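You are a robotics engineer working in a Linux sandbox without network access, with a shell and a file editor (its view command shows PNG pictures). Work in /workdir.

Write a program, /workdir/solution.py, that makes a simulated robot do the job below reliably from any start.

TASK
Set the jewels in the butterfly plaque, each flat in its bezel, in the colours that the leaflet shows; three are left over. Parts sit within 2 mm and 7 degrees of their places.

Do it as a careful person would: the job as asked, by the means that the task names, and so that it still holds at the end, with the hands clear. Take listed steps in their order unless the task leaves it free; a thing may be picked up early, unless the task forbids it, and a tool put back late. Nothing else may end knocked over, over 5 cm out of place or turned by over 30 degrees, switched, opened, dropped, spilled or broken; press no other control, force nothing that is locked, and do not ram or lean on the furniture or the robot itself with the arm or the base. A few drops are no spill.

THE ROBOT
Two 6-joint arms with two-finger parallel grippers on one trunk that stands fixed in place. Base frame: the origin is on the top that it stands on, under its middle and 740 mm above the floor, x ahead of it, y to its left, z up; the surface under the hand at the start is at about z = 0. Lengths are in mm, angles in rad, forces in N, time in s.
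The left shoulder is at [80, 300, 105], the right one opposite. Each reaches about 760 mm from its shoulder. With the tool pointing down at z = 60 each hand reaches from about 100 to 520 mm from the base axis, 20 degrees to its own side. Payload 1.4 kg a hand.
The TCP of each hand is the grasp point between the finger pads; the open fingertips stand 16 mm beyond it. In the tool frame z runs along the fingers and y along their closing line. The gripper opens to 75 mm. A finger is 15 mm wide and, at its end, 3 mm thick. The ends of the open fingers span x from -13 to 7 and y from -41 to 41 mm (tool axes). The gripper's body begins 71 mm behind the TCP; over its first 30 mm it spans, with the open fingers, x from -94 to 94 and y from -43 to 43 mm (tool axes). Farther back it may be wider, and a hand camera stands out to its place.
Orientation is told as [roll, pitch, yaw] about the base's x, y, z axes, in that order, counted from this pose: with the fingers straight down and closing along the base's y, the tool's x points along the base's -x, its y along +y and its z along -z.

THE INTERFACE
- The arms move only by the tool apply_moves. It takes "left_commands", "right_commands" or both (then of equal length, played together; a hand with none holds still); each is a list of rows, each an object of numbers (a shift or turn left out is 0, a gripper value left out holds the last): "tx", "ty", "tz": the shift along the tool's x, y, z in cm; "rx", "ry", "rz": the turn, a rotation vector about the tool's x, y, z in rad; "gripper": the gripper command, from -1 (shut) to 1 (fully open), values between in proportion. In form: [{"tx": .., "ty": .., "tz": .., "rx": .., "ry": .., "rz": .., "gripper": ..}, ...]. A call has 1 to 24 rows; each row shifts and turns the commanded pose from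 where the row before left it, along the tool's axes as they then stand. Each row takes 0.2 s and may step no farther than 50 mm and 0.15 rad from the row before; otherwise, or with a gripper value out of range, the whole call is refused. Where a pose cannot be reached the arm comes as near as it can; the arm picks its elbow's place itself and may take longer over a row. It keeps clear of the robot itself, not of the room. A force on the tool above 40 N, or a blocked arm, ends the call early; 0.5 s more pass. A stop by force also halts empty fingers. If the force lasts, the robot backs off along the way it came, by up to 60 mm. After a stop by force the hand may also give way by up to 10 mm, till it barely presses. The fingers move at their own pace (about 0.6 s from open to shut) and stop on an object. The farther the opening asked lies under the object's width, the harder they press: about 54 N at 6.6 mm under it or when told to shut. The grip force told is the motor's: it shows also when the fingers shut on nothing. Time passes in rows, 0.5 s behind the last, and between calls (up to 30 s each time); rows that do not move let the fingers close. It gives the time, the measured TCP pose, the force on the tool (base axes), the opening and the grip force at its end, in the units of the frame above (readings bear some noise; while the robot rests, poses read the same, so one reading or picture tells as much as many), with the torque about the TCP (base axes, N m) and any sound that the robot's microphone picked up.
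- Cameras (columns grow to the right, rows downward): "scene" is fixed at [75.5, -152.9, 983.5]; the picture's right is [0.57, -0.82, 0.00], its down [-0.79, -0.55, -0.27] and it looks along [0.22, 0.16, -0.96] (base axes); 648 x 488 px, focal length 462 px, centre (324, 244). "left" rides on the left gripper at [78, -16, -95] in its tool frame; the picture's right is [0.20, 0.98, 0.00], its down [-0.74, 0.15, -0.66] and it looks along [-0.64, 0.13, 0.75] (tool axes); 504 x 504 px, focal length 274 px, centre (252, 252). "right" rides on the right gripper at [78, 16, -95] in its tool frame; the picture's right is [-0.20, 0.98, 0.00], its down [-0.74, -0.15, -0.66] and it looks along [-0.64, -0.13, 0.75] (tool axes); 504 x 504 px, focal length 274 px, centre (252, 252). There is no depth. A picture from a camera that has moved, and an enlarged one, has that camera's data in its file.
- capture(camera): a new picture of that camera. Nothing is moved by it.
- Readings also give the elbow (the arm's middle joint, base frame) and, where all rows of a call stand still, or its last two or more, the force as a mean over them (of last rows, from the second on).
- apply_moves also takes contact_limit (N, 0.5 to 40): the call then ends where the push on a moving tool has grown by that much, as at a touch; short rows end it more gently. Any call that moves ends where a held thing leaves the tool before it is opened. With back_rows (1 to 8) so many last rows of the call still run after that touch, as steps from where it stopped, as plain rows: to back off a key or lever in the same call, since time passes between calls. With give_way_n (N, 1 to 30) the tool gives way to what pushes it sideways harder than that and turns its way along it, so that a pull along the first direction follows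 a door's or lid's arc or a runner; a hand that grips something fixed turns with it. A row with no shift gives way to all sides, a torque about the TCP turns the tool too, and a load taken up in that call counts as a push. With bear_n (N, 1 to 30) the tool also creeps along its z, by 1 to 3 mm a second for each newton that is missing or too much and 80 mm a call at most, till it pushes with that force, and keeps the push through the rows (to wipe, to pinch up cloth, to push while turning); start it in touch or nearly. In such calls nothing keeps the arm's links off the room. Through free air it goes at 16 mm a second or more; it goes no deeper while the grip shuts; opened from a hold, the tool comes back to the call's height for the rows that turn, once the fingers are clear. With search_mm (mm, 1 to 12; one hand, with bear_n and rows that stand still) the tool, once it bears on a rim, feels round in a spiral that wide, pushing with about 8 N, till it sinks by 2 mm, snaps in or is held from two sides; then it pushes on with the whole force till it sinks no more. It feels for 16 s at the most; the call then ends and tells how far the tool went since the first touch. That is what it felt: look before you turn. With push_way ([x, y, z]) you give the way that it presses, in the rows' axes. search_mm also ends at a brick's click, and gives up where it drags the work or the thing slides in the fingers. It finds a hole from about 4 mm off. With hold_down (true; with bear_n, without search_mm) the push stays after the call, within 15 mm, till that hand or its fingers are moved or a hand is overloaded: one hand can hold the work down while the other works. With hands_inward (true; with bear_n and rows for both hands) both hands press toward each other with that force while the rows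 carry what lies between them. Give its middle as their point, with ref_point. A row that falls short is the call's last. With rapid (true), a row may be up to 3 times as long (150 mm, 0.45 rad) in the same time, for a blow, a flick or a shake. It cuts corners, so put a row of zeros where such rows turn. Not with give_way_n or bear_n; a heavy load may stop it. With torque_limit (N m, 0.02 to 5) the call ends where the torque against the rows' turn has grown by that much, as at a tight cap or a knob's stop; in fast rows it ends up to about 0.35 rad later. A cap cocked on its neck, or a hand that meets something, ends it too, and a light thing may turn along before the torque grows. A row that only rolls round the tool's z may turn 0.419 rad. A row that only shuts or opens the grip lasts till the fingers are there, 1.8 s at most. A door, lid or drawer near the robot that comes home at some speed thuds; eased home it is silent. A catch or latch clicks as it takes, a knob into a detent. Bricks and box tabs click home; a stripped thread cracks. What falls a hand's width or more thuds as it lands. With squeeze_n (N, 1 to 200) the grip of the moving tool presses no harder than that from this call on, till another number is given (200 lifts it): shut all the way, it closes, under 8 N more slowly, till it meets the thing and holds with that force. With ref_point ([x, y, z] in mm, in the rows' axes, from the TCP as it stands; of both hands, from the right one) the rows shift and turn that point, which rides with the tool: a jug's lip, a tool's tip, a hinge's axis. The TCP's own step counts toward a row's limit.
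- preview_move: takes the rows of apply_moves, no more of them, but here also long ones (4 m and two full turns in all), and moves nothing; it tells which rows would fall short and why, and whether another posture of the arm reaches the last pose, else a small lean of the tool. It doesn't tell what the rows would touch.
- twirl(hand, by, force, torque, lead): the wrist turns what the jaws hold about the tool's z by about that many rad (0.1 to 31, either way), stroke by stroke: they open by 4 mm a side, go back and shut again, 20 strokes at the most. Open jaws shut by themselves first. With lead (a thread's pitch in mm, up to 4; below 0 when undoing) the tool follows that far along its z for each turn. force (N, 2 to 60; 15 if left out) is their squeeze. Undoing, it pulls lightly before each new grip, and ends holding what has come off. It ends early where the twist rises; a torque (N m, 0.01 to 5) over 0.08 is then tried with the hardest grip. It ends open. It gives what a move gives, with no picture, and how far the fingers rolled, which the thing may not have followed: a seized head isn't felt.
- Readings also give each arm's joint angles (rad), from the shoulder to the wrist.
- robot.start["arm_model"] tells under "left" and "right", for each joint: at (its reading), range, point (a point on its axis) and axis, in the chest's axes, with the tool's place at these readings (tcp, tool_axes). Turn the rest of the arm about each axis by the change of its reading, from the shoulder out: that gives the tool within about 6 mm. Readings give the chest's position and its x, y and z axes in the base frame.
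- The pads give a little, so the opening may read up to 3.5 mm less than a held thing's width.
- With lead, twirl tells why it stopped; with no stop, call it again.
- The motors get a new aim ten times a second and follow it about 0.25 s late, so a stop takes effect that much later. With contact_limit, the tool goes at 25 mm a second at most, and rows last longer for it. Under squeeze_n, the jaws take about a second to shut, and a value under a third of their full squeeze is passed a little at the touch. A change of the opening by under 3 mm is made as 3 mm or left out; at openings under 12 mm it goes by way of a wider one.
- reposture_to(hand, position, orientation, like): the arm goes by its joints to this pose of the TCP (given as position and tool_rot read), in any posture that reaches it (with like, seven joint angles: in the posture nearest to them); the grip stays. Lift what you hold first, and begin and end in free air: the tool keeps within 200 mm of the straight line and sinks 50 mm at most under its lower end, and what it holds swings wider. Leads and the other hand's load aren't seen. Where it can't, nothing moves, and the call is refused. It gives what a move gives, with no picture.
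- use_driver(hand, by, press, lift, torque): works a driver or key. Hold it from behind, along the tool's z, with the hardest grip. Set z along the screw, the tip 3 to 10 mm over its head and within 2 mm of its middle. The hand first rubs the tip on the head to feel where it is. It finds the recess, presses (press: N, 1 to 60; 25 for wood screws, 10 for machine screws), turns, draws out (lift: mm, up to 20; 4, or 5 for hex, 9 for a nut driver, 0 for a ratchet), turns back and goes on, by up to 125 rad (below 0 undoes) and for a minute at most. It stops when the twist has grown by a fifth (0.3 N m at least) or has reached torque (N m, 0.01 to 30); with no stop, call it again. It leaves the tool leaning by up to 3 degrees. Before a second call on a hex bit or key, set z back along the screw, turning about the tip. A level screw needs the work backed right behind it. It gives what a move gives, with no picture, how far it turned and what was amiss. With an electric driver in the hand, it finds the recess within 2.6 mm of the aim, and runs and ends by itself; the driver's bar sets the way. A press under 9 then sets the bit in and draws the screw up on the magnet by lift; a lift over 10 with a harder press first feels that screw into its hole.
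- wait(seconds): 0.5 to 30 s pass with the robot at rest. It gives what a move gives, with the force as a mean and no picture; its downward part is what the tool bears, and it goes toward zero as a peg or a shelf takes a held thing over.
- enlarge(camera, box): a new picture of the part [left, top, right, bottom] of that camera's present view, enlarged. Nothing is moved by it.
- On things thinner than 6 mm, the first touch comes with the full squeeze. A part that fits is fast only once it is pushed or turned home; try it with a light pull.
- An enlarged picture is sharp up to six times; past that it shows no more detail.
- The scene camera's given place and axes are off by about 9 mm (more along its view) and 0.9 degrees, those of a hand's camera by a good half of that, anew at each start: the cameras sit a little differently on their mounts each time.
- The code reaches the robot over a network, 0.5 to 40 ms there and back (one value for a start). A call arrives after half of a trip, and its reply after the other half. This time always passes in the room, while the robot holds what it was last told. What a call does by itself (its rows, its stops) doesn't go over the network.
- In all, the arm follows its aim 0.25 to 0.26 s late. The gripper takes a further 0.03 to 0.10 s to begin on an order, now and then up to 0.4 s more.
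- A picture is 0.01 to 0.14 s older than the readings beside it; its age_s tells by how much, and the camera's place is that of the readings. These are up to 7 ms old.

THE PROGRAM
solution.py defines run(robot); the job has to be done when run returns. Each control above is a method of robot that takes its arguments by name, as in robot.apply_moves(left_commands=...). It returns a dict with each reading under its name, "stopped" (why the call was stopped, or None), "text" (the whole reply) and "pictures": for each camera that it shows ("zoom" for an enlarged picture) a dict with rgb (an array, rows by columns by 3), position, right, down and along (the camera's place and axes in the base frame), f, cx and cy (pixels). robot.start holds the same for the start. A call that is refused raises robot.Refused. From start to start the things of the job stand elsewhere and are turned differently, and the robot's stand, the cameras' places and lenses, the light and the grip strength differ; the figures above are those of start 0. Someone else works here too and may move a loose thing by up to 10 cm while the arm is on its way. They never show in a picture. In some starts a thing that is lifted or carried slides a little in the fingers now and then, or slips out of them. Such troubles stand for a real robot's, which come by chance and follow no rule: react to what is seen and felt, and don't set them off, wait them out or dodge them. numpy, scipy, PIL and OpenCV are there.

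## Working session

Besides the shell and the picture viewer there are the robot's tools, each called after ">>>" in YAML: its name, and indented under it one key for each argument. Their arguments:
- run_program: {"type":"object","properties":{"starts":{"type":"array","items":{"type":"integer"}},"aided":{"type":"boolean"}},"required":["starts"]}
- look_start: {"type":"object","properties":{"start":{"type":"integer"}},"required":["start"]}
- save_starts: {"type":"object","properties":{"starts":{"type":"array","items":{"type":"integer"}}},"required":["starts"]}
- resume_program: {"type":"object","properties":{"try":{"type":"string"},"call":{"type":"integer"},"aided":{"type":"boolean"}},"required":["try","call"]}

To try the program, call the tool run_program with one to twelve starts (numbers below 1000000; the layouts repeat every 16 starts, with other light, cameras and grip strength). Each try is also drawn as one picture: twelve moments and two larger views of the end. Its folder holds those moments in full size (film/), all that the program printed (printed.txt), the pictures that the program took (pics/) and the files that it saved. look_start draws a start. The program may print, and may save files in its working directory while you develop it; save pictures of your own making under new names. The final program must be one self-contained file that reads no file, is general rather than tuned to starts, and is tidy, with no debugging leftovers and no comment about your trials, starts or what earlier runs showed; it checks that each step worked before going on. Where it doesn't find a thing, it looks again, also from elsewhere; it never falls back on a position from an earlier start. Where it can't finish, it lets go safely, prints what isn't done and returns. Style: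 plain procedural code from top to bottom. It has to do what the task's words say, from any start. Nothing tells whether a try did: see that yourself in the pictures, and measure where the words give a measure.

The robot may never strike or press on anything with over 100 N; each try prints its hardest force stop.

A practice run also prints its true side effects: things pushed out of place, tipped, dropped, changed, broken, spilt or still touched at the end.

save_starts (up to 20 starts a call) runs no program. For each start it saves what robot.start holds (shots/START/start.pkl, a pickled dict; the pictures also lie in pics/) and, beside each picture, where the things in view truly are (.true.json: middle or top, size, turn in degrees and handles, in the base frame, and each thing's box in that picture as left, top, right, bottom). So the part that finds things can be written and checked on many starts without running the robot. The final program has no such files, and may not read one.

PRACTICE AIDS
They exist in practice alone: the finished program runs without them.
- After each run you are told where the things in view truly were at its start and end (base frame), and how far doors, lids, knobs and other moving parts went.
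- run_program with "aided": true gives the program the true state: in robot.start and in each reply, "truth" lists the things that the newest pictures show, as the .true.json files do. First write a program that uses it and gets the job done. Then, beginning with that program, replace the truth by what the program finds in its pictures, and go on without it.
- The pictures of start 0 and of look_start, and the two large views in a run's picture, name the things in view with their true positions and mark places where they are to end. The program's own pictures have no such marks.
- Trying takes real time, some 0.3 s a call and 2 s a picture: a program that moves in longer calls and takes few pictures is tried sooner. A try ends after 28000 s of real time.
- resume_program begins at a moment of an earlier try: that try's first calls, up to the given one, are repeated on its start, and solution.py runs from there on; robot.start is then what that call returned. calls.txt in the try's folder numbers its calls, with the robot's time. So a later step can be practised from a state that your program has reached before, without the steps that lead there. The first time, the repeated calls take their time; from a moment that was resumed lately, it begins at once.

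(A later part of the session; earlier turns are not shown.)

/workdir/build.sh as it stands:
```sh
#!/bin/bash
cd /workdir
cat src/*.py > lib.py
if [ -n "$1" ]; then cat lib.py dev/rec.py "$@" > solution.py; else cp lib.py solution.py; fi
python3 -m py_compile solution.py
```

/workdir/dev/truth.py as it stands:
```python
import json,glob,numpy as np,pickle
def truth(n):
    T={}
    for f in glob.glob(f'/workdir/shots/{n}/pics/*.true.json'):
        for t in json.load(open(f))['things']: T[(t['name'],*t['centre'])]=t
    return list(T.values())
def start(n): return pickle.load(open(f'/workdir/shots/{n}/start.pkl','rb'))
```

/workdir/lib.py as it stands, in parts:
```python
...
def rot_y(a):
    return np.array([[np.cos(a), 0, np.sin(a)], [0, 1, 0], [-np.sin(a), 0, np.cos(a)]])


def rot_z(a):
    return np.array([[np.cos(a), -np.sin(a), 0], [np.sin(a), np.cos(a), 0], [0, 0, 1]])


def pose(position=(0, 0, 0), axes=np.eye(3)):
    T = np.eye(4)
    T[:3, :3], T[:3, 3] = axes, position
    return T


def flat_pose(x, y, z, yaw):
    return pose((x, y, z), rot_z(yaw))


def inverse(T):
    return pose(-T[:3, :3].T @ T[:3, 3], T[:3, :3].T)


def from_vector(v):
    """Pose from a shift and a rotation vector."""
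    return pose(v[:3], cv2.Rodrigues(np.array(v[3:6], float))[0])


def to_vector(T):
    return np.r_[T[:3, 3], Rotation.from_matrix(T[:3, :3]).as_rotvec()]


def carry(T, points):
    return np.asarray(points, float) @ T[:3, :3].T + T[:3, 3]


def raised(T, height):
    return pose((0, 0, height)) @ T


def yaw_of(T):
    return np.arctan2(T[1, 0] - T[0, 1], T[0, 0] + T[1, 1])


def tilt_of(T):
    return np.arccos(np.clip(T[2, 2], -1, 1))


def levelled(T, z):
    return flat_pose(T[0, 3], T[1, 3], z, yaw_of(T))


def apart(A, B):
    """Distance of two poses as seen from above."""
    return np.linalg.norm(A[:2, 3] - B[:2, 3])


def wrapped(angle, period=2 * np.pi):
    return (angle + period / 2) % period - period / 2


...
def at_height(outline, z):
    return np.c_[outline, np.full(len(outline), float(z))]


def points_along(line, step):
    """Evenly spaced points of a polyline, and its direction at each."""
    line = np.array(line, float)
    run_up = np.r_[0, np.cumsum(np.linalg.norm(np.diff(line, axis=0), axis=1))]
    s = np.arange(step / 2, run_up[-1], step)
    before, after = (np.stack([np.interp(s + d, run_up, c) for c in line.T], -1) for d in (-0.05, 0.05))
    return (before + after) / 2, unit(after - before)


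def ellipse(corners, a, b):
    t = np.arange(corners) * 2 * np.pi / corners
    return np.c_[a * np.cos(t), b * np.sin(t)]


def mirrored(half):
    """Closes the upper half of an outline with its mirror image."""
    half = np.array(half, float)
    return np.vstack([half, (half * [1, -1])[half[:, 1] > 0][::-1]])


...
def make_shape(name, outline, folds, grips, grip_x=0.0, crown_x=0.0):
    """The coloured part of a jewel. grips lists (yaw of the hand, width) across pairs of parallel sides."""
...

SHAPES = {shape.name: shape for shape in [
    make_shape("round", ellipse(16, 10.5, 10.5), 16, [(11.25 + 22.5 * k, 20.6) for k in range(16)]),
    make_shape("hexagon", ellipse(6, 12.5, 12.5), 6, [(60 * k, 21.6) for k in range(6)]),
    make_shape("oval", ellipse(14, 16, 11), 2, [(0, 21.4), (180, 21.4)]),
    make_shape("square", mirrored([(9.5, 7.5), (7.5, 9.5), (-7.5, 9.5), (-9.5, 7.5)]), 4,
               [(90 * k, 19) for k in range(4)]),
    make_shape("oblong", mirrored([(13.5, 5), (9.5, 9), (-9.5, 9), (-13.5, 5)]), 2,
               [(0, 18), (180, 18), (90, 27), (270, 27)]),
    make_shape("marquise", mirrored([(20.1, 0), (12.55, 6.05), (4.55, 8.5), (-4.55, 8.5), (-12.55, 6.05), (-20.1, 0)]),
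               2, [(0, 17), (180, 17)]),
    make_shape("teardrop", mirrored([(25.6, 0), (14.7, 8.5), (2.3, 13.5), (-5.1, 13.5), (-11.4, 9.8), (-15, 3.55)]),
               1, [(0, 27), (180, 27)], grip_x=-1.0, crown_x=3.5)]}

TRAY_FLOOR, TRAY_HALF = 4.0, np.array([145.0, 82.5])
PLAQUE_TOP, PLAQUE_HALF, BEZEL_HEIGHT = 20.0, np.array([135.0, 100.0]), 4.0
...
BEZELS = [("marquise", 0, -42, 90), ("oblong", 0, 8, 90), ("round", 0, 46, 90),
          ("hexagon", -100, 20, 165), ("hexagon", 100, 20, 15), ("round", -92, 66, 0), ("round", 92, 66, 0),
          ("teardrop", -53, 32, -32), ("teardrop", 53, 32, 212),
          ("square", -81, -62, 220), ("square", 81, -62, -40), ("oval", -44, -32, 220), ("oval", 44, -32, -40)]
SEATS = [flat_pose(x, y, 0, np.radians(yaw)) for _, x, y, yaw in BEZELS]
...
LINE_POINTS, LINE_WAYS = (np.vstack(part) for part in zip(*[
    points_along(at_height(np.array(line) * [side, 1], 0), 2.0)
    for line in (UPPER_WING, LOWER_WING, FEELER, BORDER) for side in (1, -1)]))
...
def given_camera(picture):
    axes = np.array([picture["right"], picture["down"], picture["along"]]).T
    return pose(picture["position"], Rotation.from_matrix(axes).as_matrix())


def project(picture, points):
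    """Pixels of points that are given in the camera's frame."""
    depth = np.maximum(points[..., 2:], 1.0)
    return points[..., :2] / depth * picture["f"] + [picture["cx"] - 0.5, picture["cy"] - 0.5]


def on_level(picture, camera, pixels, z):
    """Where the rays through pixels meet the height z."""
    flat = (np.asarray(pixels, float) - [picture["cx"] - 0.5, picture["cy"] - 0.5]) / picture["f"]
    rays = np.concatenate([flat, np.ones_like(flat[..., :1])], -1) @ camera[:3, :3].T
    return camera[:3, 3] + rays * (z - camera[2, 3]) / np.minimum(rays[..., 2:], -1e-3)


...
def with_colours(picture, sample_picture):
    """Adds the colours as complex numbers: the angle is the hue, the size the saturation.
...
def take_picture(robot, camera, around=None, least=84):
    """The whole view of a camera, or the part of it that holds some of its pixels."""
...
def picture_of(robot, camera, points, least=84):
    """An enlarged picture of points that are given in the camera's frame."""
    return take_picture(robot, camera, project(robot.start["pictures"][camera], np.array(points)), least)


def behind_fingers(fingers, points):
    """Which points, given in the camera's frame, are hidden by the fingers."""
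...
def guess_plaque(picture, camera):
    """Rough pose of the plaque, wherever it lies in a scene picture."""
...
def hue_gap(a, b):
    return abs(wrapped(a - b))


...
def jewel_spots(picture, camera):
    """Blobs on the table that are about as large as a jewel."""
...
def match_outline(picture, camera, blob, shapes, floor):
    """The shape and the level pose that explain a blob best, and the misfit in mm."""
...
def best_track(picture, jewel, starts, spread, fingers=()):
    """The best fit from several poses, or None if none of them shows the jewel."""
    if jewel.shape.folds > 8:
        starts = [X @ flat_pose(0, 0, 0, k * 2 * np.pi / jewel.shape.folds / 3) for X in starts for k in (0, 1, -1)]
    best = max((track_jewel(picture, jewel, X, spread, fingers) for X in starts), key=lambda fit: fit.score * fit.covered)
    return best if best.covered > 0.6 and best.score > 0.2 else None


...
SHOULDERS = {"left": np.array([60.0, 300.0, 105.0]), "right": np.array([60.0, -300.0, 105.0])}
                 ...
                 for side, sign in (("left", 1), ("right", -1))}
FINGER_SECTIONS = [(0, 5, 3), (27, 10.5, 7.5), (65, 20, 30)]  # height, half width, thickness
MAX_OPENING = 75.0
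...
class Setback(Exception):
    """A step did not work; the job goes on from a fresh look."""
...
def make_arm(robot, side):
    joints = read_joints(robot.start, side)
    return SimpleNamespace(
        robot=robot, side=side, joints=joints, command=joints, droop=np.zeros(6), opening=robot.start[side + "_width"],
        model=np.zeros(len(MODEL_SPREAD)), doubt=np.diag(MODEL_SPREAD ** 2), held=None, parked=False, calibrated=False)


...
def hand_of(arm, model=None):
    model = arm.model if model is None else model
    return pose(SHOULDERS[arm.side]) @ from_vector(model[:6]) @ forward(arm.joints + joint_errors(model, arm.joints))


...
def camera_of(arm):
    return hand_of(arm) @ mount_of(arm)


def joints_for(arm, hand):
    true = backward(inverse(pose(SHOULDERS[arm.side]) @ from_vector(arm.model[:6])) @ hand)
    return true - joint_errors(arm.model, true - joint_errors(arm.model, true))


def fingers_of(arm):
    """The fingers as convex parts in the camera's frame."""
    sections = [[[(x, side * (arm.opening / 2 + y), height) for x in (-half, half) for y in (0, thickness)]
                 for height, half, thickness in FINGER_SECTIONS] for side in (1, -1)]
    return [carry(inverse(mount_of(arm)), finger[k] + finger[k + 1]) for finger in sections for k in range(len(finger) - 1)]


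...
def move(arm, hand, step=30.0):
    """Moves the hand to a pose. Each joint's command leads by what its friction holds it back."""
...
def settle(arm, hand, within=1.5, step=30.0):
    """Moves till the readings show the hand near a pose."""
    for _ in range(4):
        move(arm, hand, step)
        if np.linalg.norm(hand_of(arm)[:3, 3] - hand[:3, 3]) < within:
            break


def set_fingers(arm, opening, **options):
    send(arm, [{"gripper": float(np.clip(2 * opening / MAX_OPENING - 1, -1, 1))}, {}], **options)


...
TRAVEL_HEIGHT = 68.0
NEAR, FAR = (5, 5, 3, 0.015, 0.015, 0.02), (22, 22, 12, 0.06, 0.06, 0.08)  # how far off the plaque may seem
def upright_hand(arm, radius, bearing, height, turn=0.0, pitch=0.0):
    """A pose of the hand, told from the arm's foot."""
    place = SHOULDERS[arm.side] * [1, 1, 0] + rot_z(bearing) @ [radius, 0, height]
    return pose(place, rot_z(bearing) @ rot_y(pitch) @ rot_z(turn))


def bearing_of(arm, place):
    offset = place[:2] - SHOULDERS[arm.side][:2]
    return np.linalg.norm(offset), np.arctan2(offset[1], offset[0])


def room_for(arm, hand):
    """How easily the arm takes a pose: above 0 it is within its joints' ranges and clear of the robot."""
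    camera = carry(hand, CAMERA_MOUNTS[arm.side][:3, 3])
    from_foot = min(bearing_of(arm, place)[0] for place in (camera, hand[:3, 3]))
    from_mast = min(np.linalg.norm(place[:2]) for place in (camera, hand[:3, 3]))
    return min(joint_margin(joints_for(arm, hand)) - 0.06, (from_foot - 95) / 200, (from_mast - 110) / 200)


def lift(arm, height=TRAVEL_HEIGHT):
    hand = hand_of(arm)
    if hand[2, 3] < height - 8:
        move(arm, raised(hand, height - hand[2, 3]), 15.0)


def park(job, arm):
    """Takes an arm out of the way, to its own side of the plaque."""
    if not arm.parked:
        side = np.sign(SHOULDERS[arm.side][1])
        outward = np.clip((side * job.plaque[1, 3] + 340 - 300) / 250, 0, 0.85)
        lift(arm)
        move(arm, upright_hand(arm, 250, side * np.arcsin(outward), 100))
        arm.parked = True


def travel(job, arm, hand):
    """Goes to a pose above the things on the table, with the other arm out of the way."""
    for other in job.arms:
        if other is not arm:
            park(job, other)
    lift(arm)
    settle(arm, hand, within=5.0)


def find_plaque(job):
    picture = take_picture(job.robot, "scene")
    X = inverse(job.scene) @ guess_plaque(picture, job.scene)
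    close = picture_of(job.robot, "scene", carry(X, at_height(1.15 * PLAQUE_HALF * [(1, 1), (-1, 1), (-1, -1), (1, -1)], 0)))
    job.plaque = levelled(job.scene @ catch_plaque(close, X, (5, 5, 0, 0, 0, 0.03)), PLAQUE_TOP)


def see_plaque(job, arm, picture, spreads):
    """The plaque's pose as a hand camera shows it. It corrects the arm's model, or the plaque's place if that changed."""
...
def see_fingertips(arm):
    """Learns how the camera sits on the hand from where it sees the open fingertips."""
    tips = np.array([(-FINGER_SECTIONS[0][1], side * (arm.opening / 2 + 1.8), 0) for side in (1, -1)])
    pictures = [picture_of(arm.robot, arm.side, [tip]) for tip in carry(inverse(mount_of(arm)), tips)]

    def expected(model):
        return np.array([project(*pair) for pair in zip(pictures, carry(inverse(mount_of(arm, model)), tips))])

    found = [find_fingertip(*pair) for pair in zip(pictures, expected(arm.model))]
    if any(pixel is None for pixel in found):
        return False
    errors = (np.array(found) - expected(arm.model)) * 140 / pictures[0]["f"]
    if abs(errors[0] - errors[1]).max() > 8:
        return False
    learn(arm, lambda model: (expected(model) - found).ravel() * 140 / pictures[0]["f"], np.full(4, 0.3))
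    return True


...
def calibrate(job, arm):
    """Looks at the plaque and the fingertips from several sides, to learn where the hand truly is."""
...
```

View /workdir/tmp/a.png

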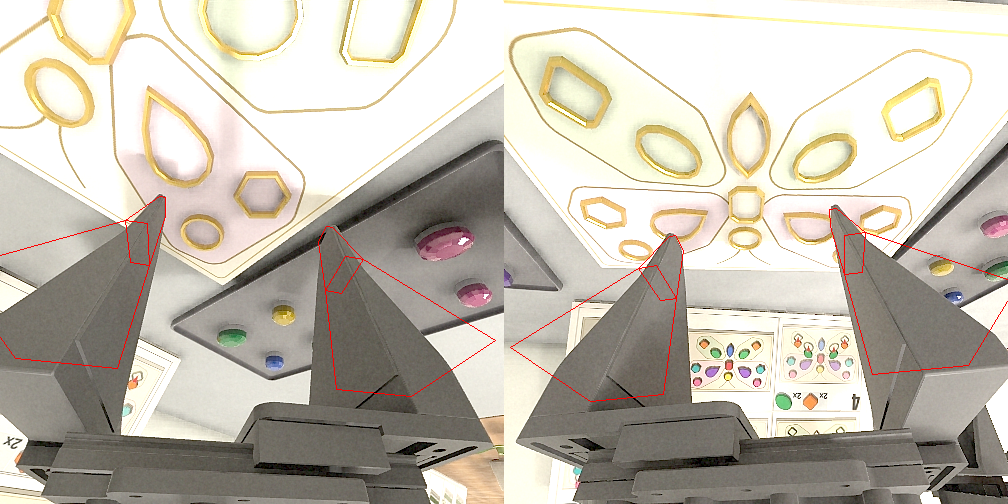

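```bash
cd /workdir && python3 - <<'E'
s=open('src/10_models.py').read()
a=s.index('SHAPES = {');b=s.index('TRAY_FLOOR, TRAY_HALF')
s=s[:a]+'''SHAPES = {shape.name: shape for shape in [
    make_shape("round", ellipse(16, 10.5, 10.5), 16, [(11.25, 20.6)]),
    make_shape("hexagon", ellipse(6, 12.5, 12.5), 6, [(0, 21.6)]),
    make_shape("oval", ellipse(14, 16, 11), 2, [(0, 21.4)]),
    make_shape("square", mirrored([(9.5, 7.5), (7.5, 9.5), (-7.5, 9.5), (-9.5, 7.5)]), 4, [(0, 19)]),
    make_shape("oblong", mirrored([(13.5, 5), (9.5, 9), (-9.5, 9), (-13.5, 5)]), 2, [(0, 18), (90, 27)]),
    make_shape("marquise", mirrored([(20.1, 0), (12.55, 6.05), (4.55, 8.5), (-4.55, 8.5), (-12.55, 6.05), (-20.1, 0)]),
               2, [(0, 17)]),
    make_shape("teardrop", mirrored([(25.6, 0), (14.7, 8.5), (2.3, 13.5), (-5.1, 13.5), (-11.4, 9.8), (-15, 3.55)]),
               1, [(0, 27), (180, 27)], grip_x=-1.0, crown_x=3.5)]}

'''+s[b:]
s=s.replace("TRAY_FLOOR, TRAY_HALF = 4.0, np.array([145.0, 82.5])","TRAY_FLOOR = 4.0")
s=s.replace('''def points_along(''','''def ring(T, radius, height=10.0):
    return carry(T, at_height(ellipse(8, radius, radius), height))


def points_along(''')
open('src/10_models.py','w').write(s)
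s=open('src/50_arms.py').read()
s=s.replace("FINGER_SECTIONS = [(0, 5, 3), (27, 10.5, 7.5), (65, 20, 30)]  # height, half width, thickness","FINGER_SECTIONS = [(0, -5, 5, 3), (22, -7, 15, 6.5), (62, -12, 32, 22)]  # height, from x, to x, thickness")
s=s.replace("for x in (-half, half) for y","for x in (near, far) for y").replace("for height, half, thickness in","for height, near, far, thickness in")
open('src/50_arms.py','w').write(s)
s=open('src/60_calibration.py').read()
s=s.replace("(-FINGER_SECTIONS[0][1], side","(FINGER_SECTIONS[0][1], side")
open('src/60_calibration.py','w').write(s)
E
cat > src/70_survey.py <<'E'


# ---------------------------------------------------------------- finding the jewels

def from_plaque(job, place):
    """How far a place lies outside the plaque's edge; below 0 it lies on the plaque."""
    return (abs(carry(inverse(job.plaque), place)[:2]) - PLAQUE_HALF).max()


def pose_of(job, jewel):
    return jewel.pose if jewel.seat is None else job.plaque @ SEATS[jewel.seat]


def identify(job, name, camera, place, hue, within):
    """Looks closely for a jewel of a colour near a place. Returns it, with the picture, or None."""
    picture = picture_of(job.robot, name, carry(inverse(camera), ring(pose(place), within + 24, 0)))
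    spots = [spot for spot in jewel_spots(picture, camera) if hue_gap(spot.hue, hue) < 0.25]
    floor = PLAQUE_TOP + BEZEL_HEIGHT / 2 if from_plaque(job, place) < 0 else TRAY_FLOOR
    matches = [(*match_outline(picture, camera, spot, SHAPES.values(), floor), spot.hue) for spot in spots]
    matches = [match for match in matches if match[0] < 1.5 and apart(match[2], pose(place)) < within]
    if not matches:
        return None
    _, shape, found, hue = min(matches, key=lambda match: apart(match[2], pose(place)))
    return SimpleNamespace(shape=shape, hue=hue, pose=found, seat=None, picture=picture)


def note_jewels(job, arm=None):
    """Adds the loose jewels that a hand camera, or else the scene camera, shows to those that are known."""
    name, camera, fingers = (arm.side, camera_of(arm), fingers_of(arm)) if arm else ("scene", job.scene, [])
    picture = take_picture(job.robot, name)
    for spot in jewel_spots(picture, camera):
        if from_plaque(job, spot.place) < 15:
            spot.place = on_level(picture, camera, spot.middle, PLAQUE_TOP + 12)
        known = any(apart(pose_of(job, jewel), pose(spot.place)) < 20 and hue_gap(jewel.hue, spot.hue) < 0.3 for jewel in job.jewels)
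        if not known and not behind_fingers(fingers, carry(inverse(camera), ring(pose(spot.place), 16, 0))).any():
            jewel = identify(job, name, camera, spot.place, spot.hue, 14)
            if jewel:
                job.jewels.append(jewel)


def forget(job, jewel):
    job.jewels = [other for other in job.jewels if other is not jewel]


def fitting_jewels(job, index):
    return [jewel for jewel in job.jewels if jewel.seat is None and jewel.shape.name == BEZELS[index][0]
            and hue_gap(jewel.hue, job.hues[index]) < 0.4]


def search_jewels(job, index):
    """Loose jewels for a bezel. While none is known, the cameras look from one place after the other."""
    views = [(arm, radius, turn) for turn in (0, -0.6, 0.4, -1.1) for arm in job.arms for radius in (340, 200)]
    for view in [None, "parked"] + views:
        if fitting_jewels(job, index):
            break
        if view is None:
            job.jewels = [jewel for jewel in job.jewels if jewel.seat is not None or hue_gap(jewel.hue, job.hues[index]) > 0.4]
            note_jewels(job)
        elif view == "parked":
            for arm in job.arms:
                park(job, arm)
                note_jewels(job, arm)
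            note_jewels(job)
        else:
            arm, radius, turn = view
            side = np.sign(SHOULDERS[arm.side][1])
            hand = upright_hand(arm, radius, side * (parking_bearing(job, arm) + turn), 100)
            if room_for(arm, hand) > 0 and side * (hand[1, 3] - job.plaque[1, 3]) < max(400, 300 - side * job.plaque[1, 3]):
                travel(job, arm, hand)
                note_jewels(job, arm)
                note_jewels(job)
    return fitting_jewels(job, index)
E
python3 - <<'E'
s=open('/workdir/src/60_calibration.py').read()
a=s.index('def park(');b=s.index('def travel(')
s=s[:a]+'''def parking_bearing(job, arm):
    """How far outward an arm has to swing to leave the plaque free."""
    return np.arcsin(np.clip((np.sign(SHOULDERS[arm.side][1]) * job.plaque[1, 3] + 40) / 250, 0, 0.85))


def park(job, arm):
    if not arm.parked:
        lift(arm)
        move(arm, upright_hand(arm, 250, np.sign(SHOULDERS[arm.side][1]) * parking_bearing(job, arm), 100))
        arm.parked = True


'''+s[b:]
open('/workdir/src/60_calibration.py','w').write(s)
E
cat > src/80_planning.py <<'E'


# ---------------------------------------------------------------- choosing the hand and the grip

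GRIP_HEIGHT = 5.5  # of the fingertips over a jewel's base: above the bezel's rim, on the jewel's upright sides
PITCHES = (0, -0.12, 0.12, -0.24, 0.24, -0.36, 0.36, -0.48, 0.48)
CLEARANCE = 8.0  # between an open finger and the jewel


def grips_of(shape):
    """Poses of the hand in the jewel's frame, with the jewel's width there and a cost."""
    return [SimpleNamespace(width=width, cost=3 * abs(pitch) + 6 * pitch ** 2 + 0.02 * width,
                            hand=pose((shape.grip_x, 0, GRIP_HEIGHT + 4 * abs(pitch)), rot_z(yaw) @ rot_y(pitch)))
            for yaw, width in shape.grips for pitch in PITCHES]


def alike_poses(shape, T):
    """The poses in which a jewel looks the same."""
    return [T @ flat_pose(0, 0, 0, 2 * np.pi * k / shape.folds) for k in range(shape.folds)]


def finger_gap(job, jewel, hand, width):
    """How near the opened fingers come to other jewels."""
    fingers = carry(hand, [(x, side * (width / 2 + y), 0) for x in (-6, 0, 7) for y in (2, CLEARANCE + 4) for side in (1, -1)])
    others = [carry(pose_of(job, other), other.shape.edge_points[::3]) for other in job.jewels
              if other is not jewel and apart(pose_of(job, other), hand) < 65]
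    return np.linalg.norm(np.vstack(others)[:, None, :2] - fingers[:, :2], axis=-1).min() if others else 50.0


def best_stance(job, arm, jewel, T, grip):
    """The easiest way for an arm to have a jewel at the pose T: its cost, and the one of the alike poses to take."""
    best = (np.inf, None)
    for alike in alike_poses(jewel.shape, T):
        hand = alike @ grip.hand
        room = room_for(arm, hand)
        if room > 0:
            room = min(room, room_for(arm, raised(hand, TRAVEL_HEIGHT - hand[2, 3])))
        if room > 0:
            cost = 0.12 * joints_for(arm, hand)[5] ** 2 + 3 * max(0.2 - room, 0) + bearing_of(arm, hand[:3, 3])[0] / 1000
            cost += 0.5 * max(5 - finger_gap(job, jewel, hand, grip.width), 0) ** 2
            best = min(best, (cost, alike), key=lambda stance: stance[0])
    return best


def best_transfer(job, jewel, start, goal, limit=np.inf):
    """The best arm and grip to take a jewel up at one pose and, if a goal is given, to set it down there."""
    best = SimpleNamespace(cost=limit, arm=None)
    for grip in sorted(grips_of(jewel.shape), key=lambda grip: grip.cost):
        for arm in job.arms:
            if grip.cost < best.cost and arm.calibrated:
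                cost, alike = best_stance(job, arm, jewel, start, grip)
                if goal is not None and cost + grip.cost < best.cost:
                    cost += best_stance(job, arm, jewel, goal, grip)[0]
                if cost + grip.cost < best.cost:
                    best = SimpleNamespace(cost=cost + grip.cost, arm=arm, grip=grip, jewel=jewel, start=alike)
    return best


def resting_places(job, jewel):
    """Free places for a jewel: where jewels were taken from the trays, and the bare table around the plaque."""
    others = [pose_of(job, other) for other in job.jewels if other is not jewel]
    table = [pose((x, y, 0)) for x in range(140, 450, 50) for y in range(-350, 351, 50)]
    table = [T for T in table if 45 < from_plaque(job, T[:3, 3]) < 160
             and all(apart(T, other) > 110 for other in job.vacated + [other.pose for other in job.jewels if other.seat is None])]
    return [T for T in job.vacated + table if from_plaque(job, T[:3, 3]) > 35 and all(apart(T, other) > 50 for other in others)]


def best_relay(job, arm, jewel, grip, goal):
    """Where to set down a held jewel so that it can be taken anew and brought to the goal."""
    best = (np.inf, None)
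    turns = max(12 // jewel.shape.folds, 1)
    for place in resting_places(job, jewel):
        for turn in range(turns):
            T = flat_pose(*place[:3, 3], 2 * np.pi * turn / turns / jewel.shape.folds)
            cost, alike = best_stance(job, arm, jewel, T, grip)
            if cost < best[0]:
                onward = best_transfer(job, jewel, T, goal, min(best[0] - cost, 6.0))
                if onward.arm:
                    best = (cost + onward.cost, alike)
    return best[1]
E
cat > src/85_handling.py <<'E'


# ---------------------------------------------------------------- taking and setting

SQUEEZE = 20.0
RESTING, IN_HAND = np.array([4, 4, 3, 0.04, 0.04, 0.1]), np.array([3, 3, 3, 0.08, 0.08, 0.08])  # spread of a jewel's pose


def nearest_alike(shape, T, model):
    return min(alike_poses(shape, T), key=lambda alike: abs(yaw_of(inverse(model) @ alike)))


def see_jewel(arm, jewel, T, spread, picture=None):
    """Measures a jewel near the pose T with a hand camera. Returns its pose, or None."""
    X = inverse(camera_of(arm)) @ T
    if picture is None:
        picture = picture_of(arm.robot, arm.side, ring(X, abs(jewel.shape.outline).max() + 10))
    fit = best_track(picture, jewel, [X], spread, fingers_of(arm))
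    if fit is None or fit.score < 0.35:
        tilted = [X @ from_vector(np.r_[0, 0, 10, tilt * way, 0]) @ pose((0, 0, -10)) for tilt in (0.17, 0.35) for way in ellipse(6, 1, 1)]
        fit = best_track(picture, jewel, [X] + tilted, IN_HAND * 2, fingers_of(arm))
    return None if fit is None else nearest_alike(jewel.shape, camera_of(arm) @ fit.X, T)


def see_held(arm):
    """Measures how the jewel sits between the fingers."""
    T = see_jewel(arm, arm.held, hand_of(arm) @ inverse(arm.grip.hand), IN_HAND) if arm.opening > arm.grip.width - 5 else None
    if T is None:
        raise Setback("the jewel is not between the fingers")
    arm.grip.hand = inverse(T) @ hand_of(arm)


def pick(job, plan):
    arm, jewel, grip = plan.arm, plan.jewel, plan.grip
    hand = plan.start @ grip.hand
    set_fingers(arm, MAX_OPENING)
    travel(job, arm, raised(hand, TRAVEL_HEIGHT - hand[2, 3]))
    seen = identify(job, arm.side, camera_of(arm), plan.start[:3, 3] + [0, 0, 10], jewel.hue, 28)
    T = seen and see_jewel(arm, seen, seen.pose, RESTING, seen.picture)
    if T is None or seen.shape is not jewel.shape:
        forget(job, jewel)
        note_jewels(job, arm)
        raise Setback("the jewel is not where it was")
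    T = jewel.pose = nearest_alike(jewel.shape, T, plan.start)
    if abs(yaw_of(inverse(plan.start) @ T)) > 0.3:
        raise Setback("the jewel lies turned")
    set_fingers(arm, grip.width + 2 * CLEARANCE)
    settle(arm, raised(T @ grip.hand, 18), within=2.5)
    for _ in range(6):
        settle(arm, (levelled(T, T[2, 3]) if tilt_of(T) < 0.06 else T) @ grip.hand, within=1.0, step=10.0)
        T = see_jewel(arm, jewel, T, RESTING)
        if T is None:
            raise Setback("the jewel is not between the open fingers")
        jewel.pose = T
        error = to_vector(inverse(T @ grip.hand) @ hand_of(arm))
        if (abs(error) < [1.5, 2.0, 0.9, 0.06, 0.06, 0.06]).all():
            break
    else:
        raise Setback("the fingers do not come to the jewel's sides")
    arm.held, arm.grip = jewel, grip
    set_fingers(arm, 0, squeeze_n=SQUEEZE)
    if from_plaque(job, T[:3, 3]) > 35 and all(apart(T, place) > 30 for place in job.vacated):
        job.vacated.append(T)
    move(arm, raised(hand_of(arm), 15), 10.0)
    see_held(arm)


def let_go(arm):
    """Opens the fingers just clear of the jewel."""
    set_fingers(arm, arm.grip.width + 9)
    arm.held = None


def see_seat(job, arm, index, spreads):
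    """The pose of a bezel's floor, as the hand camera shows it."""
    plaque = see_plaque(job, arm, take_picture(job.robot, arm.side), spreads)
    if plaque is None:
        lift(arm)
        raise Setback("the plaque is not where it was")
    return plaque @ SEATS[index]


def misplacement(shape, T, seat):
    """How far a jewel is from its seat: sideways at its worst corner, and upward at its lowest and its highest."""
    corners = at_height(shape.outline, 0)
    offsets = carry(inverse(nearest_alike(shape, seat, T)) @ T, corners) - corners
    return np.linalg.norm(offsets[:, :2], axis=1).max(), offsets[:, 2].min(), offsets[:, 2].max()


def set_in_bezel(job, arm, index, seat):
    jewel = arm.held
    hand = seat @ arm.grip.hand
    travel(job, arm, raised(hand, TRAVEL_HEIGHT - hand[2, 3]))
    expected, seat = seat, nearest_alike(jewel.shape, see_seat(job, arm, index, [NEAR, FAR]), seat)
    see_held(arm)
    if apart(seat, expected) > 15:
        raise Setback("the plaque has moved")
    settle(arm, raised(seat, 18) @ arm.grip.hand, within=2.0)
    for _ in range(4):
        for look in range(8):
            settle(arm, raised(seat, BEZEL_HEIGHT + 2.5) @ arm.grip.hand, within=0.6, step=6.0)
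            seat = nearest_alike(jewel.shape, see_seat(job, arm, index, [None, NEAR]), seat)
            see_held(arm)
            aside, _, top = misplacement(jewel.shape, hand_of(arm) @ inverse(arm.grip.hand), seat)
            if aside < 0.6 + 0.1 * look and top < BEZEL_HEIGHT + 5:
                break
        move(arm, raised(seat, -2) @ arm.grip.hand, 2.0)
        seat = nearest_alike(jewel.shape, see_seat(job, arm, index, [None, NEAR]), seat)
        see_held(arm)
        aside, _, top = misplacement(jewel.shape, hand_of(arm) @ inverse(arm.grip.hand), seat)
        if top < 2.2 and aside < 1.8:
            break
    else:
        raise Setback("the jewel does not sink into its bezel")
    let_go(arm)
    jewel.pose = seat
    move(arm, raised(hand_of(arm), 16), 5.0)
    seat = nearest_alike(jewel.shape, see_seat(job, arm, index, [None, NEAR]), seat)
    T = see_jewel(arm, jewel, seat, IN_HAND)
    if T is None or not is_seated(jewel.shape, T, seat):
        raise Setback("the jewel does not lie flat in its bezel")
    jewel.seat = index


def is_seated(shape, T, seat):
    aside, bottom, top = misplacement(shape, T, seat)
    return aside < 1.8 and top < 2.2 and top - bottom < 2.0


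def set_down(job, arm, T):
    """Sets the held jewel down at a free place."""
    jewel = arm.held
    hand = T @ arm.grip.hand
    travel(job, arm, raised(hand, TRAVEL_HEIGHT - hand[2, 3]))
    see_held(arm)
    settle(arm, raised(T, 8) @ arm.grip.hand)
    settle(arm, raised(T, -3) @ arm.grip.hand, within=3.5, step=3.0)
    let_go(arm)
    jewel.pose = T
    move(arm, raised(hand_of(arm), 20), 6.0)
E
cat > src/90_job.py <<'E'


# ---------------------------------------------------------------- the job

DIRECT_LIMIT = 5.0  # beyond this cost a jewel is rather set down on the way and taken anew


def advance(job, index):
    """Takes the next step toward filling a bezel."""
    seat = job.plaque @ SEATS[index]
    for arm in job.arms:
        if arm.held:
            cost, alike = best_stance(job, arm, arm.held, seat, arm.grip)
            if cost < DIRECT_LIMIT:
                return set_in_bezel(job, arm, index, alike)
            relay = best_relay(job, arm, arm.held, arm.grip, seat)
            if relay is None:
                raise Setback("no hand can bring the jewel to its bezel")
            return set_down(job, arm, relay)
    jewels = search_jewels(job, index)
    plans = [best_transfer(job, jewel, jewel.pose, seat, DIRECT_LIMIT) for jewel in jewels]
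    if not any(plan.arm for plan in plans):
        plans = [best_transfer(job, jewel, jewel.pose, None) for jewel in jewels]
    if not any(plan.arm for plan in plans):
        raise Setback("no fitting jewel is within sight and reach")
    return pick(job, min(plans, key=lambda plan: plan.cost))


def recover(job):
    """After a setback: raises the hands and finds out what they hold."""
    for arm in job.arms:
        lift(arm)
        if arm.held:
            try:
                see_held(arm)
            except Setback:
                forget(job, arm.held)
                arm.held = None
                set_fingers(arm, MAX_OPENING)


def fill(job, index):
    troubled = False
    for _ in range(12):
        try:
            if troubled:
                recover(job)
            troubled = False
            advance(job, index)
        except Setback as setback:
            print(f"{BEZELS[index][0]}: {setback}")
            troubled = True
        if any(jewel.seat == index for jewel in job.jewels):
            return True
    return False


def run(robot):
    job = SimpleNamespace(robot=robot, arms=[make_arm(robot, side) for side in SHOULDERS], jewels=[], vacated=[],
                          scene=given_camera(robot.start["pictures"]["scene"]))
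    find_plaque(job)
    for arm in job.arms:
        calibrate(job, arm)
        note_jewels(job)
    job.hues = read_leaflet(job)
    for index in range(len(BEZELS)):
        if not fill(job, index):
            break
    for arm in job.arms:
        park(job, arm)
E
cat > dev/rec.py <<'E'


# ---- dev recorder
import pickle, time, traceback
LOG = []
STATE = dict(call=0, t=0)
def _slim(v):
    if isinstance(v, dict) and "rgb" in v:
        return {k: x for k, x in v.items() if k not in ("rgb", "colours")}
    if isinstance(v, SimpleNamespace):
        d = vars(v)
        if "edge_points" in d: return d["name"]
        if "arms" in d: return dict(plaque=d.get("plaque"))
        return {k: _slim(x) for k, x in d.items() if k not in ("robot", "picture", "doubt")}
    if isinstance(v, (list, tuple)): return [_slim(x) for x in v]
    if isinstance(v, np.ndarray): return v.copy()
    if isinstance(v, (int, float, str, bool, type(None), np.generic)): return v
    return None
class _Robot:
    def __init__(s, r): s.r = r; s.start = r.start; s.Refused = r.Refused
    def __getattr__(s, name):
        def call(**kw):
            STATE["call"] += 1
            r = getattr(s.r, name)(**kw)
            STATE["t"] = r.get("t", STATE["t"])
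            for p in r.get("pictures", {}).values(): p["call"] = STATE["call"]; p["camera"] = kw.get("camera")
            LOG.append(dict(kind=name, call=STATE["call"], kw=kw, r={k: v for k, v in r.items() if k != "pictures" and (k != "text" or r.get("stopped") or "out of reach" in v)}))
            return r
        return call
def _wrap(name):
    f = globals()[name]
    def g(*a, **k):
        e = dict(kind=name, call=STATE["call"], t=STATE["t"], args=_slim(a)); LOG.append(e)
        try:
            r = f(*a, **k)
        except Setback as x:
            e["error"] = str(x); raise
        e.update(result=_slim(r), end=STATE["call"], after=_slim(a[:2])); return r
    globals()[name] = g
for _n in ("track_plaque see_plaque best_track see_jewel see_held move set_fingers pick set_in_bezel set_down misplacement identify "
           "see_fingertips find_fingertip calibrate find_plaque note_jewels fill read_leaflet leaflet_hues check_plaque see_seat").split():
    if _n in globals(): _wrap(_n)
_run = run
def run(robot):
    t0 = time.time()
    try:
        _run(_Robot(robot))
    except Exception:
        traceback.print_exc(); print(traceback.format_exc()[-900:])
    print("calls", STATE["call"], "robot time", STATE["t"], "real", round(time.time() - t0), "cpu", round(time.process_time()))
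    pickle.dump(LOG, open("log.pkl", "wb"))
E
cat > dev/x1.py <<'E'
def read_leaflet(job):
    h=dict(red=-2,orange=20,yellow=47,green=134,teal=188,blue=229,purple=262,pink=-26)
    return [np.radians(h[c]) for c in "blue red yellow teal teal pink pink purple purple orange orange green green".split()]
_fill=fill
def fill(job,index): return index<4 and _fill(job,index)
E
./build.sh && cat > dev/t6.py <<'E'
import sys;sys.path.insert(0,'/workdir')
from lib import *
from truth import *
import time
names="blue red yellow teal teal pink pink purple purple orange orange green green".split()
for n in range(16):
    class R: start=start(n)
    T=truth(n);P=[t for t in T if 'plaque' in t['name']][0]
    job=SimpleNamespace(robot=R,arms=[make_arm(R,s) for s in SHOULDERS],vacated=[],scene=given_camera(R.start['pictures']['scene']))
    for a in job.arms: a.calibrated=True
    job.plaque=flat_pose(*P['centre'][:2],20,np.radians(P['yaw']))
    g=guess_plaque(R.start['pictures']['scene'],job.scene)
    if abs(wrapped(yaw_of(g)-yaw_of(job.plaque)))>1: print('yaw differs',np.degrees(yaw_of(g)),P['yaw'])
    job.jewels=[SimpleNamespace(col=t['name'].split()[0],shape=SHAPES[t['name'].split()[1]],seat=None,pose=flat_pose(*t['centre'][:2],4,np.radians(t['yaw']))) for t in T if t['name'].endswith('jewel')]
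    out=[];t0=time.time()
    for i in range(13):
        J=[j for j in job.jewels if j.seat is None and j.col==names[i] and j.shape.name==BEZELS[i][0]]
        if not J: out.append('  ?  ');continue
        seat=job.plaque@SEATS[i]
        p=min([best_transfer(job,j,j.pose,seat,5) for j in J],key=lambda p:p.cost)
        if p.arm: out.append('%s%.1f/%d'%(p.arm.side[0],p.cost,round(tilt_of(p.grip.hand)/.12)))
        else:
            p=min([best_transfer(job,j,j.pose,None) for j in J],key=lambda p:p.cost)
            if not p.arm: out.append('UNREACH');continue
            job.vacated.append(p.jewel.pose);r=best_relay(job,p.arm,p.jewel,p.grip,seat)
            out.append('RELAY(%s/%d %s)'%(p.arm.side[0],round(tilt_of(p.grip.hand)/.12),None if r is None else r[:3,3].round().astype(int)))
        job.vacated.append(p.jewel.pose);p.jewel.seat=i
    print(n,*out,round(time.time()-t0))
E
python3 dev/t6.py
```

```text
0 r2.1/1 l2.6/2 l1.1/0 r2.8/2 r4.2/4 l0.9/0   ?   r4.1/3 RELAY(r/0 [190   0   0]) l1.0/0 r2.2/2 l1.2/0 l1.3/0 1
1 r1.8/1 r1.9/0 l1.2/0 r1.0/0 r2.4/2 l1.5/1 l1.0/0 r1.2/0 r3.0/1 r1.3/0 l1.4/0 l2.0/1 l1.7/0 0
2 r1.4/1 r1.1/0 l1.1/0 r1.6/1 r1.5/0 l1.4/0 l1.2/0 r1.4/0 RELAY(r/0 [ 208 -151    4]) l1.0/0 r1.5/0 l1.3/0 l1.4/0 0
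3 r1.4/0 r1.4/0 l1.0/0 r2.7/2 r1.1/0 l0.9/0 l1.5/0 l4.5/3 r1.4/0 l1.1/0 r1.0/0 l0.9/0 l1.2/0 0
4 r1.1/0 r1.2/0 l1.1/0 r1.2/0 r2.0/0 l0.9/0 l1.6/1 r1.7/0 RELAY(r/0 [ 194 -277    4]) r1.1/0 l2.3/2 l1.3/0 l1.8/1 0
5 r1.2/0 r1.4/0 l1.1/0 r1.0/0 r1.6/0 l0.9/0 l1.2/0 r1.5/0 RELAY(r/3 [ 193 -229    4]) r0.9/0 l2.2/2 l1.3/0 l1.7/1 0
6 l1.7/0 l1.5/0 l1.1/0 l1.3/0 r2.7/2 l1.0/0 l1.3/0 RELAY(r/0 [242 -37   4]) RELAY(r/0 [180 -14   4]) l1.0/0 l1.7/1 l1.1/0 l1.4/0 1
7 r1.3/0 r1.3/0 l1.0/0 r1.4/0 r1.7/1 l1.4/0 l1.1/0 r3.7/3 RELAY(r/0 [ 184 -213    4]) r0.9/0 l1.7/1 l1.2/0 l1.4/0 0
8 l1.8/0 l1.2/0 l1.0/0 l1.3/0 l3.2/3 l0.9/0 l1.0/0 l1.7/0 RELAY(r/2 [140 100   0]) l1.0/0 l1.8/1 l1.1/0 l1.2/0 0
9 r1.8/0 r1.3/0 l1.7/1 r2.3/2 r1.1/0 l2.8/2 l1.6/1 r3.1/1 r1.2/0 l1.4/0 r1.2/0 l1.4/0 l1.1/0 0
10 r1.2/0 r1.0/0 l1.2/0 r1.3/0 r2.0/0 l1.7/1 l1.3/0 r1.4/0 RELAY(r/1 [ 140 -150    0]) l1.0/0 r1.3/0 l1.3/0 l1.7/0 1
11 r3.7/3 r2.5/2 l1.1/0 l2.5/2 r1.4/0 l1.6/1   ?   r3.1/2 r1.8/1 l1.1/0 r2.2/2 l1.4/0 l1.1/0 0
12 r1.1/0 r1.0/0 l1.5/0 r1.1/0 r2.7/2 l1.0/0 l2.1/0 r1.5/0 RELAY(r/2 [ 190 -250    0]) r1.5/0 l4.0/4 l1.8/0 l2.5/2 0
13 l1.7/0 l1.3/0 l1.1/0 l1.3/0 l2.3/0 l1.0/0 l1.4/0 l1.7/0 l2.1/0 l1.0/0 l1.3/0 l1.1/0 l1.4/0 0
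14 r1.0/0 r1.4/0 l2.1/0 r1.0/0 r1.2/0 r2.2/0 l1.6/0 r1.5/0   ?   r1.2/0 l1.0/0 l1.9/0 l1.3/0 0
15 l1.9/0 l1.3/0 l1.0/0 l1.4/0 l2.9/2 l1.1/0 l1.0/0 RELAY(r/0 [259 -34   4]) l2.0/0 l0.9/0 l1.5/0 l1.3/0 l1.1/0 0
```

```bash
cd /workdir && ./build.sh dev/x1.py
```

```text
(no output)
```

>>> run_program:
  starts: [3]

```text
start 3: the program ran to its end; ended at 34 s after 33 calls; force stops 0; side effects: none; picture: runs/006_start3/film.png
truly, at the start (base frame, mm): butterfly plaque middle [240.0, 63.0, 12.0], turned -84.0 degrees; yellow round jewel middle [318.0, 273.0, 12.0], turned -9.0 degrees; red oblong jewel middle [192.0, -168.0, 12.0], turned -2.0 degrees; blue marquise jewel middle [254.0, -239.0, 12.0], turned 9.0 degrees; purple teardrop jewel middle [190.0, -236.0, 12.0], turned -19.0 degrees; pink round jewel middle [252.0, 273.0, 12.0], turned -25.0 degrees; teal hexagon jewel middle [258.0, -171.0, 12.0], turned 17.0 degrees; green oval jewel middle [317.0, 341.0, 12.0], turned 13.0 degrees; orange square jewel middle [251.0, 341.0, 12.0], turned 1.0 degrees; purple teardrop jewel middle [391.0, -177.0, 12.0], turned 19.0 degrees; pink round jewel middle [185.0, 340.0, 12.0], turned 4.0 degrees; teal hexagon jewel middle [386.0, -245.0, 12.0], turned 31.0 degrees; green oval jewel middle [384.0, 274.0, 12.0], turned -20.0 degrees; orange square jewel middle [324.0, -174.0, 12.0], turned 1.0 degrees; blue round jewel middle [383.0, 342.0, 12.0], turned -1.0 degrees; green teardrop jewel middle [322.0, -242.0, 12.0], turned 4.0 degrees
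truly, at the end (base frame, mm): butterfly plaque middle [297.0, 65.0, 12.0], turned -95.0 degrees; yellow round jewel middle [318.0, 273.0, 12.0], turned -9.0 degrees; red oblong jewel middle [192.0, -168.0, 12.0], turned -2.0 degrees; blue marquise jewel middle [254.0, -239.0, 12.0], turned 9.0 degrees; purple teardrop jewel middle [190.0, -236.0, 12.0], turned -19.0 degrees; pink round jewel middle [252.0, 273.0, 12.0], turned -25.0 degrees; teal hexagon jewel middle [258.0, -171.0, 12.0], turned 17.0 degrees; purple teardrop jewel middle [391.0, -177.0, 12.0], turned 19.0 degrees; teal hexagon jewel middle [386.0, -245.0, 12.0], turned 31.0 degrees; orange square jewel middle [324.0, -174.0, 12.0], turned 1.0 degrees; green teardrop jewel middle [322.0, -242.0, 12.0], turned 4.0 degrees; jewel tray middle [289.0, -207.0, 5.0], turned -93.0 degrees; jewel tray middle [284.0, 307.0, 5.0], turned -89.0 degrees; pink oval jewel middle [186.0, 272.0, 12.0], turned -10.0 degrees; leaflet middle [574.0, 72.0, 133.0], turned -91.0 degrees
Traceback (most recent call last):
  File "solution.py", line 1212, in run
    _run(_Robot(robot))
    ~~~~^^^^^^^^^^^^^^^
  File "solution.py", line 1158, in run
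    calibrate(job, arm)
    ~~~~~~~~~^^^^^^^^^^
  File "solution.py", line 1200, in g
    r = f(*a, **k)
  File "solution.py", line 803, in calibrate
    raise Setback(f"the {arm.side} camera does not show the plaque and the fingertips")
<run_path>.Setback: the left camera does not show the plaque and the fingertips
Traceback (most recent call last):
  File "solution.py", line 1212, in run
    _run(_Robot(robot))
    ~~~~^^^^^^^^^^^^^^^
  File "solution.py", line 1158, in run
    calibrate(job, arm)
    ~~~~~~~~~^^^^^^^^^^
  File "solution.py", line 1200, in g
    r = f(*a, **k)
  File "solution.py", line 803, in calibrate
    raise Setback(f"the {arm.side} camera does not show the plaque and the fingertips")
<run_path>.Setback: the left camera does not show the plaque and the fingertips

calls 33 robot time 33.6 real 48 cpu 8
```

```bash
cd /workdir && cat > dev/lg.py <<'E'
import sys,pickle,glob,json;sys.path.insert(0,'/workdir')
from lib import *
import lib
np.set_printoptions(suppress=True,linewidth=190,precision=2)
def folder(n): return glob.glob(f'/workdir/runs/{int(n):03d}_*')[0]
def load(n): return pickle.load(open(folder(n)+'/log.pkl','rb'))
def png(n,call):
    f=glob.glob(folder(n)+f'/pics/{call:03d}_*.png')[0];return cv2.imread(f)[:,:,::-1].copy()
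def pic(n,p):
    w=dict(rgb=cv2.imread(folder(n)+f'/pics/000_{p["camera"]}.png')[:,:,::-1]);return with_colours(dict(p,rgb=png(n,p['call'])),w)
def vec(T): return to_vector(T)*[1,1,1,57.3,57.3,57.3]
def show(ims,cols=4,name='a',size=378):
    ims=[cv2.resize(i,(size,int(size*i.shape[0]/i.shape[1])),interpolation=cv2.INTER_AREA) for i in ims];ims=[np.pad(i,((0,size-i.shape[0]),(0,0),(0,0))) for i in ims]
    ims+=[ims[0]*0]*(-len(ims)%cols);cv2.imwrite(f'/workdir/tmp/{name}.png',np.vstack([np.hstack(ims[i:i+cols]) for i in range(0,len(ims),cols)])[:,:,::-1])
def dots(im,uv,col=(255,0,0),r=1):
    for u in uv:
        if abs(u).max()<5000: cv2.circle(im,tuple(np.rint(u*8).astype(int).tolist()),int(r*8),col,-1,cv2.LINE_AA,3)
    return im
def bright(im,k=1.3): return (255*(im/255*k).clip(0,1)**0.75).astype(np.uint8)
E
cat > dev/a1.py <<'E'
from lg import *
L=load(6);ims=[]
for e in L:
    if e['kind'] in('see_plaque','find_plaque','see_fingertips','find_fingertip'):
        r=e.get('result');print(e['call'],e['kind'],vec(r) if np.shape(r)==(4,4) else r, vec(e['after'][0]['plaque']) if e['kind'].endswith('plaque') else '')
    if e['kind']=='track_plaque' and (not ims or ims[-1][0]!=e['call']):
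        p=e['args'][0];ims.append((e['call'],dots(png(6,p['call']),project(p,carry(e['args'][1],LINE_POINTS)))))
show([i for _,i in ims])
E
python3 dev/a1.py; wc -l lib.py
```

```text
0 find_plaque None [245.03  67.72  20.     0.     0.   -84.65]
5 see_plaque [245.01  67.73  20.01  -0.01   0.02 -84.65] [245.03  67.72  20.     0.     0.   -84.65]
1165 lib.pyTraceback (most recent call last):
  File "/workdir/dev/a1.py", line 7, in <module>
    p=e['args'][0];ims.append((e['call'],dots(png(6,p['call']),project(p,carry(e['args'][1],LINE_POINTS)))))
                                              ~~~^^^^^^^^^^^^^
  File "/workdir/dev/lg.py", line 8, in png
    f=glob.glob(folder(n)+f'/pics/{call:03d}_*.png')[0];return cv2.imread(f)[:,:,::-1].copy()
      ~~~~~~~~~~~~~~~~~~~~~~~~~~~~~~~~~~~~~~~~~~~~~~^^^
IndexError: list index out of range
```

```bash
cd /workdir && ls runs/006_start3/pics | grep png | tr '\n' ' '; cat runs/006_start3/calls.txt | tr '\n' ';'; wc -l src/*; wc -c lib.py
```

```text
000_left.png 000_right.png 000_scene.png 001_scene.png 002_zoom.png 006_left.png 008_left.png 009_zoom.png 010_zoom.png 013_left.png 014_scene.png 015_zoom.png 017_left.png 018_zoom.png 019_zoom.png 022_left.png 023_zoom.png 024_zoom.png 026_left.png 027_zoom.png 028_zoom.png 031_left.png 032_zoom.png 033_zoom.png 036_left.png 037_zoom.png 038_zoom.png 1 0.1 s capture;2 0.7 s enlarge;3 2.7 s apply_moves;4 5.5 s apply_moves;5 5.5 s capture;6 8.3 s apply_moves;7 8.4 s capture;8 8.9 s enlarge;9 8.9 s enlarge;10 13.2 s apply_moves;11 13.2 s capture;12 14.5 s capture;13 15.1 s enlarge;14 17.7 s apply_moves;15 17.7 s capture;16 18.3 s enlarge;17 18.4 s enlarge;18 20.3 s apply_moves;19 20.4 s capture;20 20.9 s enlarge;21 20.9 s enlarge;22 23.3 s apply_moves;23 23.4 s capture;24 23.9 s enlarge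;25 24.0 s enlarge;26 27.8 s apply_moves;27 27.8 s capture;28 28.4 s enlarge;29 28.4 s enlarge;30 33.6 s apply_moves;31 33.6 s capture;32 34.1 s enlarge;33 34.2 s enlarge;  190 src/10_models.py
  109 src/20_pictures.py
   80 src/30_plaque.py
  115 src/40_jewels.py
  168 src/50_arms.py
  141 src/60_calibration.py
   72 src/70_survey.py
   80 src/80_planning.py
  140 src/85_handling.py
   70 src/90_job.py
 1165 total
55777 lib.py
```

```bash
cd /workdir && python3 - <<'E'
s=open('dev/lg.py').read()
a=s.index('def png(');b=s.index('def pic(')
s=s[:a]+'''_F={}
def png(n,call):
    if n not in _F:
        fs=sorted((f for f in glob.glob(folder(n)+'/pics/*.png') if not f.split('/')[-1].startswith('000_')),key=lambda f:int(f.split('/')[-1].split('_')[0]))
        _F[n]=dict(zip([e['call'] for e in load(n) if e['kind'] in('capture','enlarge')],fs))
    return cv2.imread(_F[n][call])[:,:,::-1].copy()
'''+s[b:]
open('dev/lg.py','w').write(s)
s=open('dev/a1.py').read()
s=s.replace("show([i for _,i in ims])","""show([i for _,i in ims][:4]+[dots(png(6,e['args'][0]['call']),[e['args'][1]]+[e['result']]*(e['result'] is not None),r=3) for e in L if e['kind']=='find_fingertip'][:8])""")
open('dev/a1.py','w').write(s)
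E
python3 dev/a1.py
```

```text
0 find_plaque None [245.03  67.72  20.     0.     0.   -84.65]
5 see_plaque [245.01  67.73  20.01  -0.01   0.02 -84.65] [245.03  67.72  20.     0.     0.   -84.65]
7 see_plaque [247.77  66.27  19.96  -0.14   0.19 -86.1 ] [245.03  67.72  20.     0.     0.   -84.65]
7 see_fingertips False 
9 find_fingertip None 
9 find_fingertip None 
11 see_plaque None [245.03  67.72  20.     0.     0.   -84.65]
11 find_plaque None [303.16  69.51  20.    -0.    -0.   -94.71]
15 see_plaque [302.82  69.73  20.18   0.17  -0.03 -94.51] [303.16  69.51  20.    -0.    -0.   -94.71]
15 see_fingertips False 
17 find_fingertip None 
17 find_fingertip [429.78 313.5 ] 
19 see_plaque [295.31  66.64  21.54   0.84  -0.65 -91.56] [303.16  69.51  20.    -0.    -0.   -94.71]
19 see_fingertips False 
21 find_fingertip [166.59 254.5 ] 
21 find_fingertip [434.99 251.5 ] 
23 see_plaque [312.27  67.51  19.21   0.37  -0.14 -96.56] [303.16  69.51  20.    -0.    -0.   -94.71]
23 see_fingertips False 
25 find_fingertip [432.25 366.5 ] 
25 find_fingertip [432.78 141.5 ] 
27 see_plaque [285.46  61.84  19.25  -0.28  -0.33 -90.95] [303.16  69.51  20.    -0.    -0.   -94.71]
27 see_fingertips False 
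29 find_fingertip [436.  217.5] 
29 find_fingertip None 
31 see_plaque [310.05  65.46  19.29   0.34  -0.11 -95.83] [303.16  69.51  20.    -0.    -0.   -94.71]
31 see_fingertips False 
33 find_fingertip None 
33 find_fingertip None 
```

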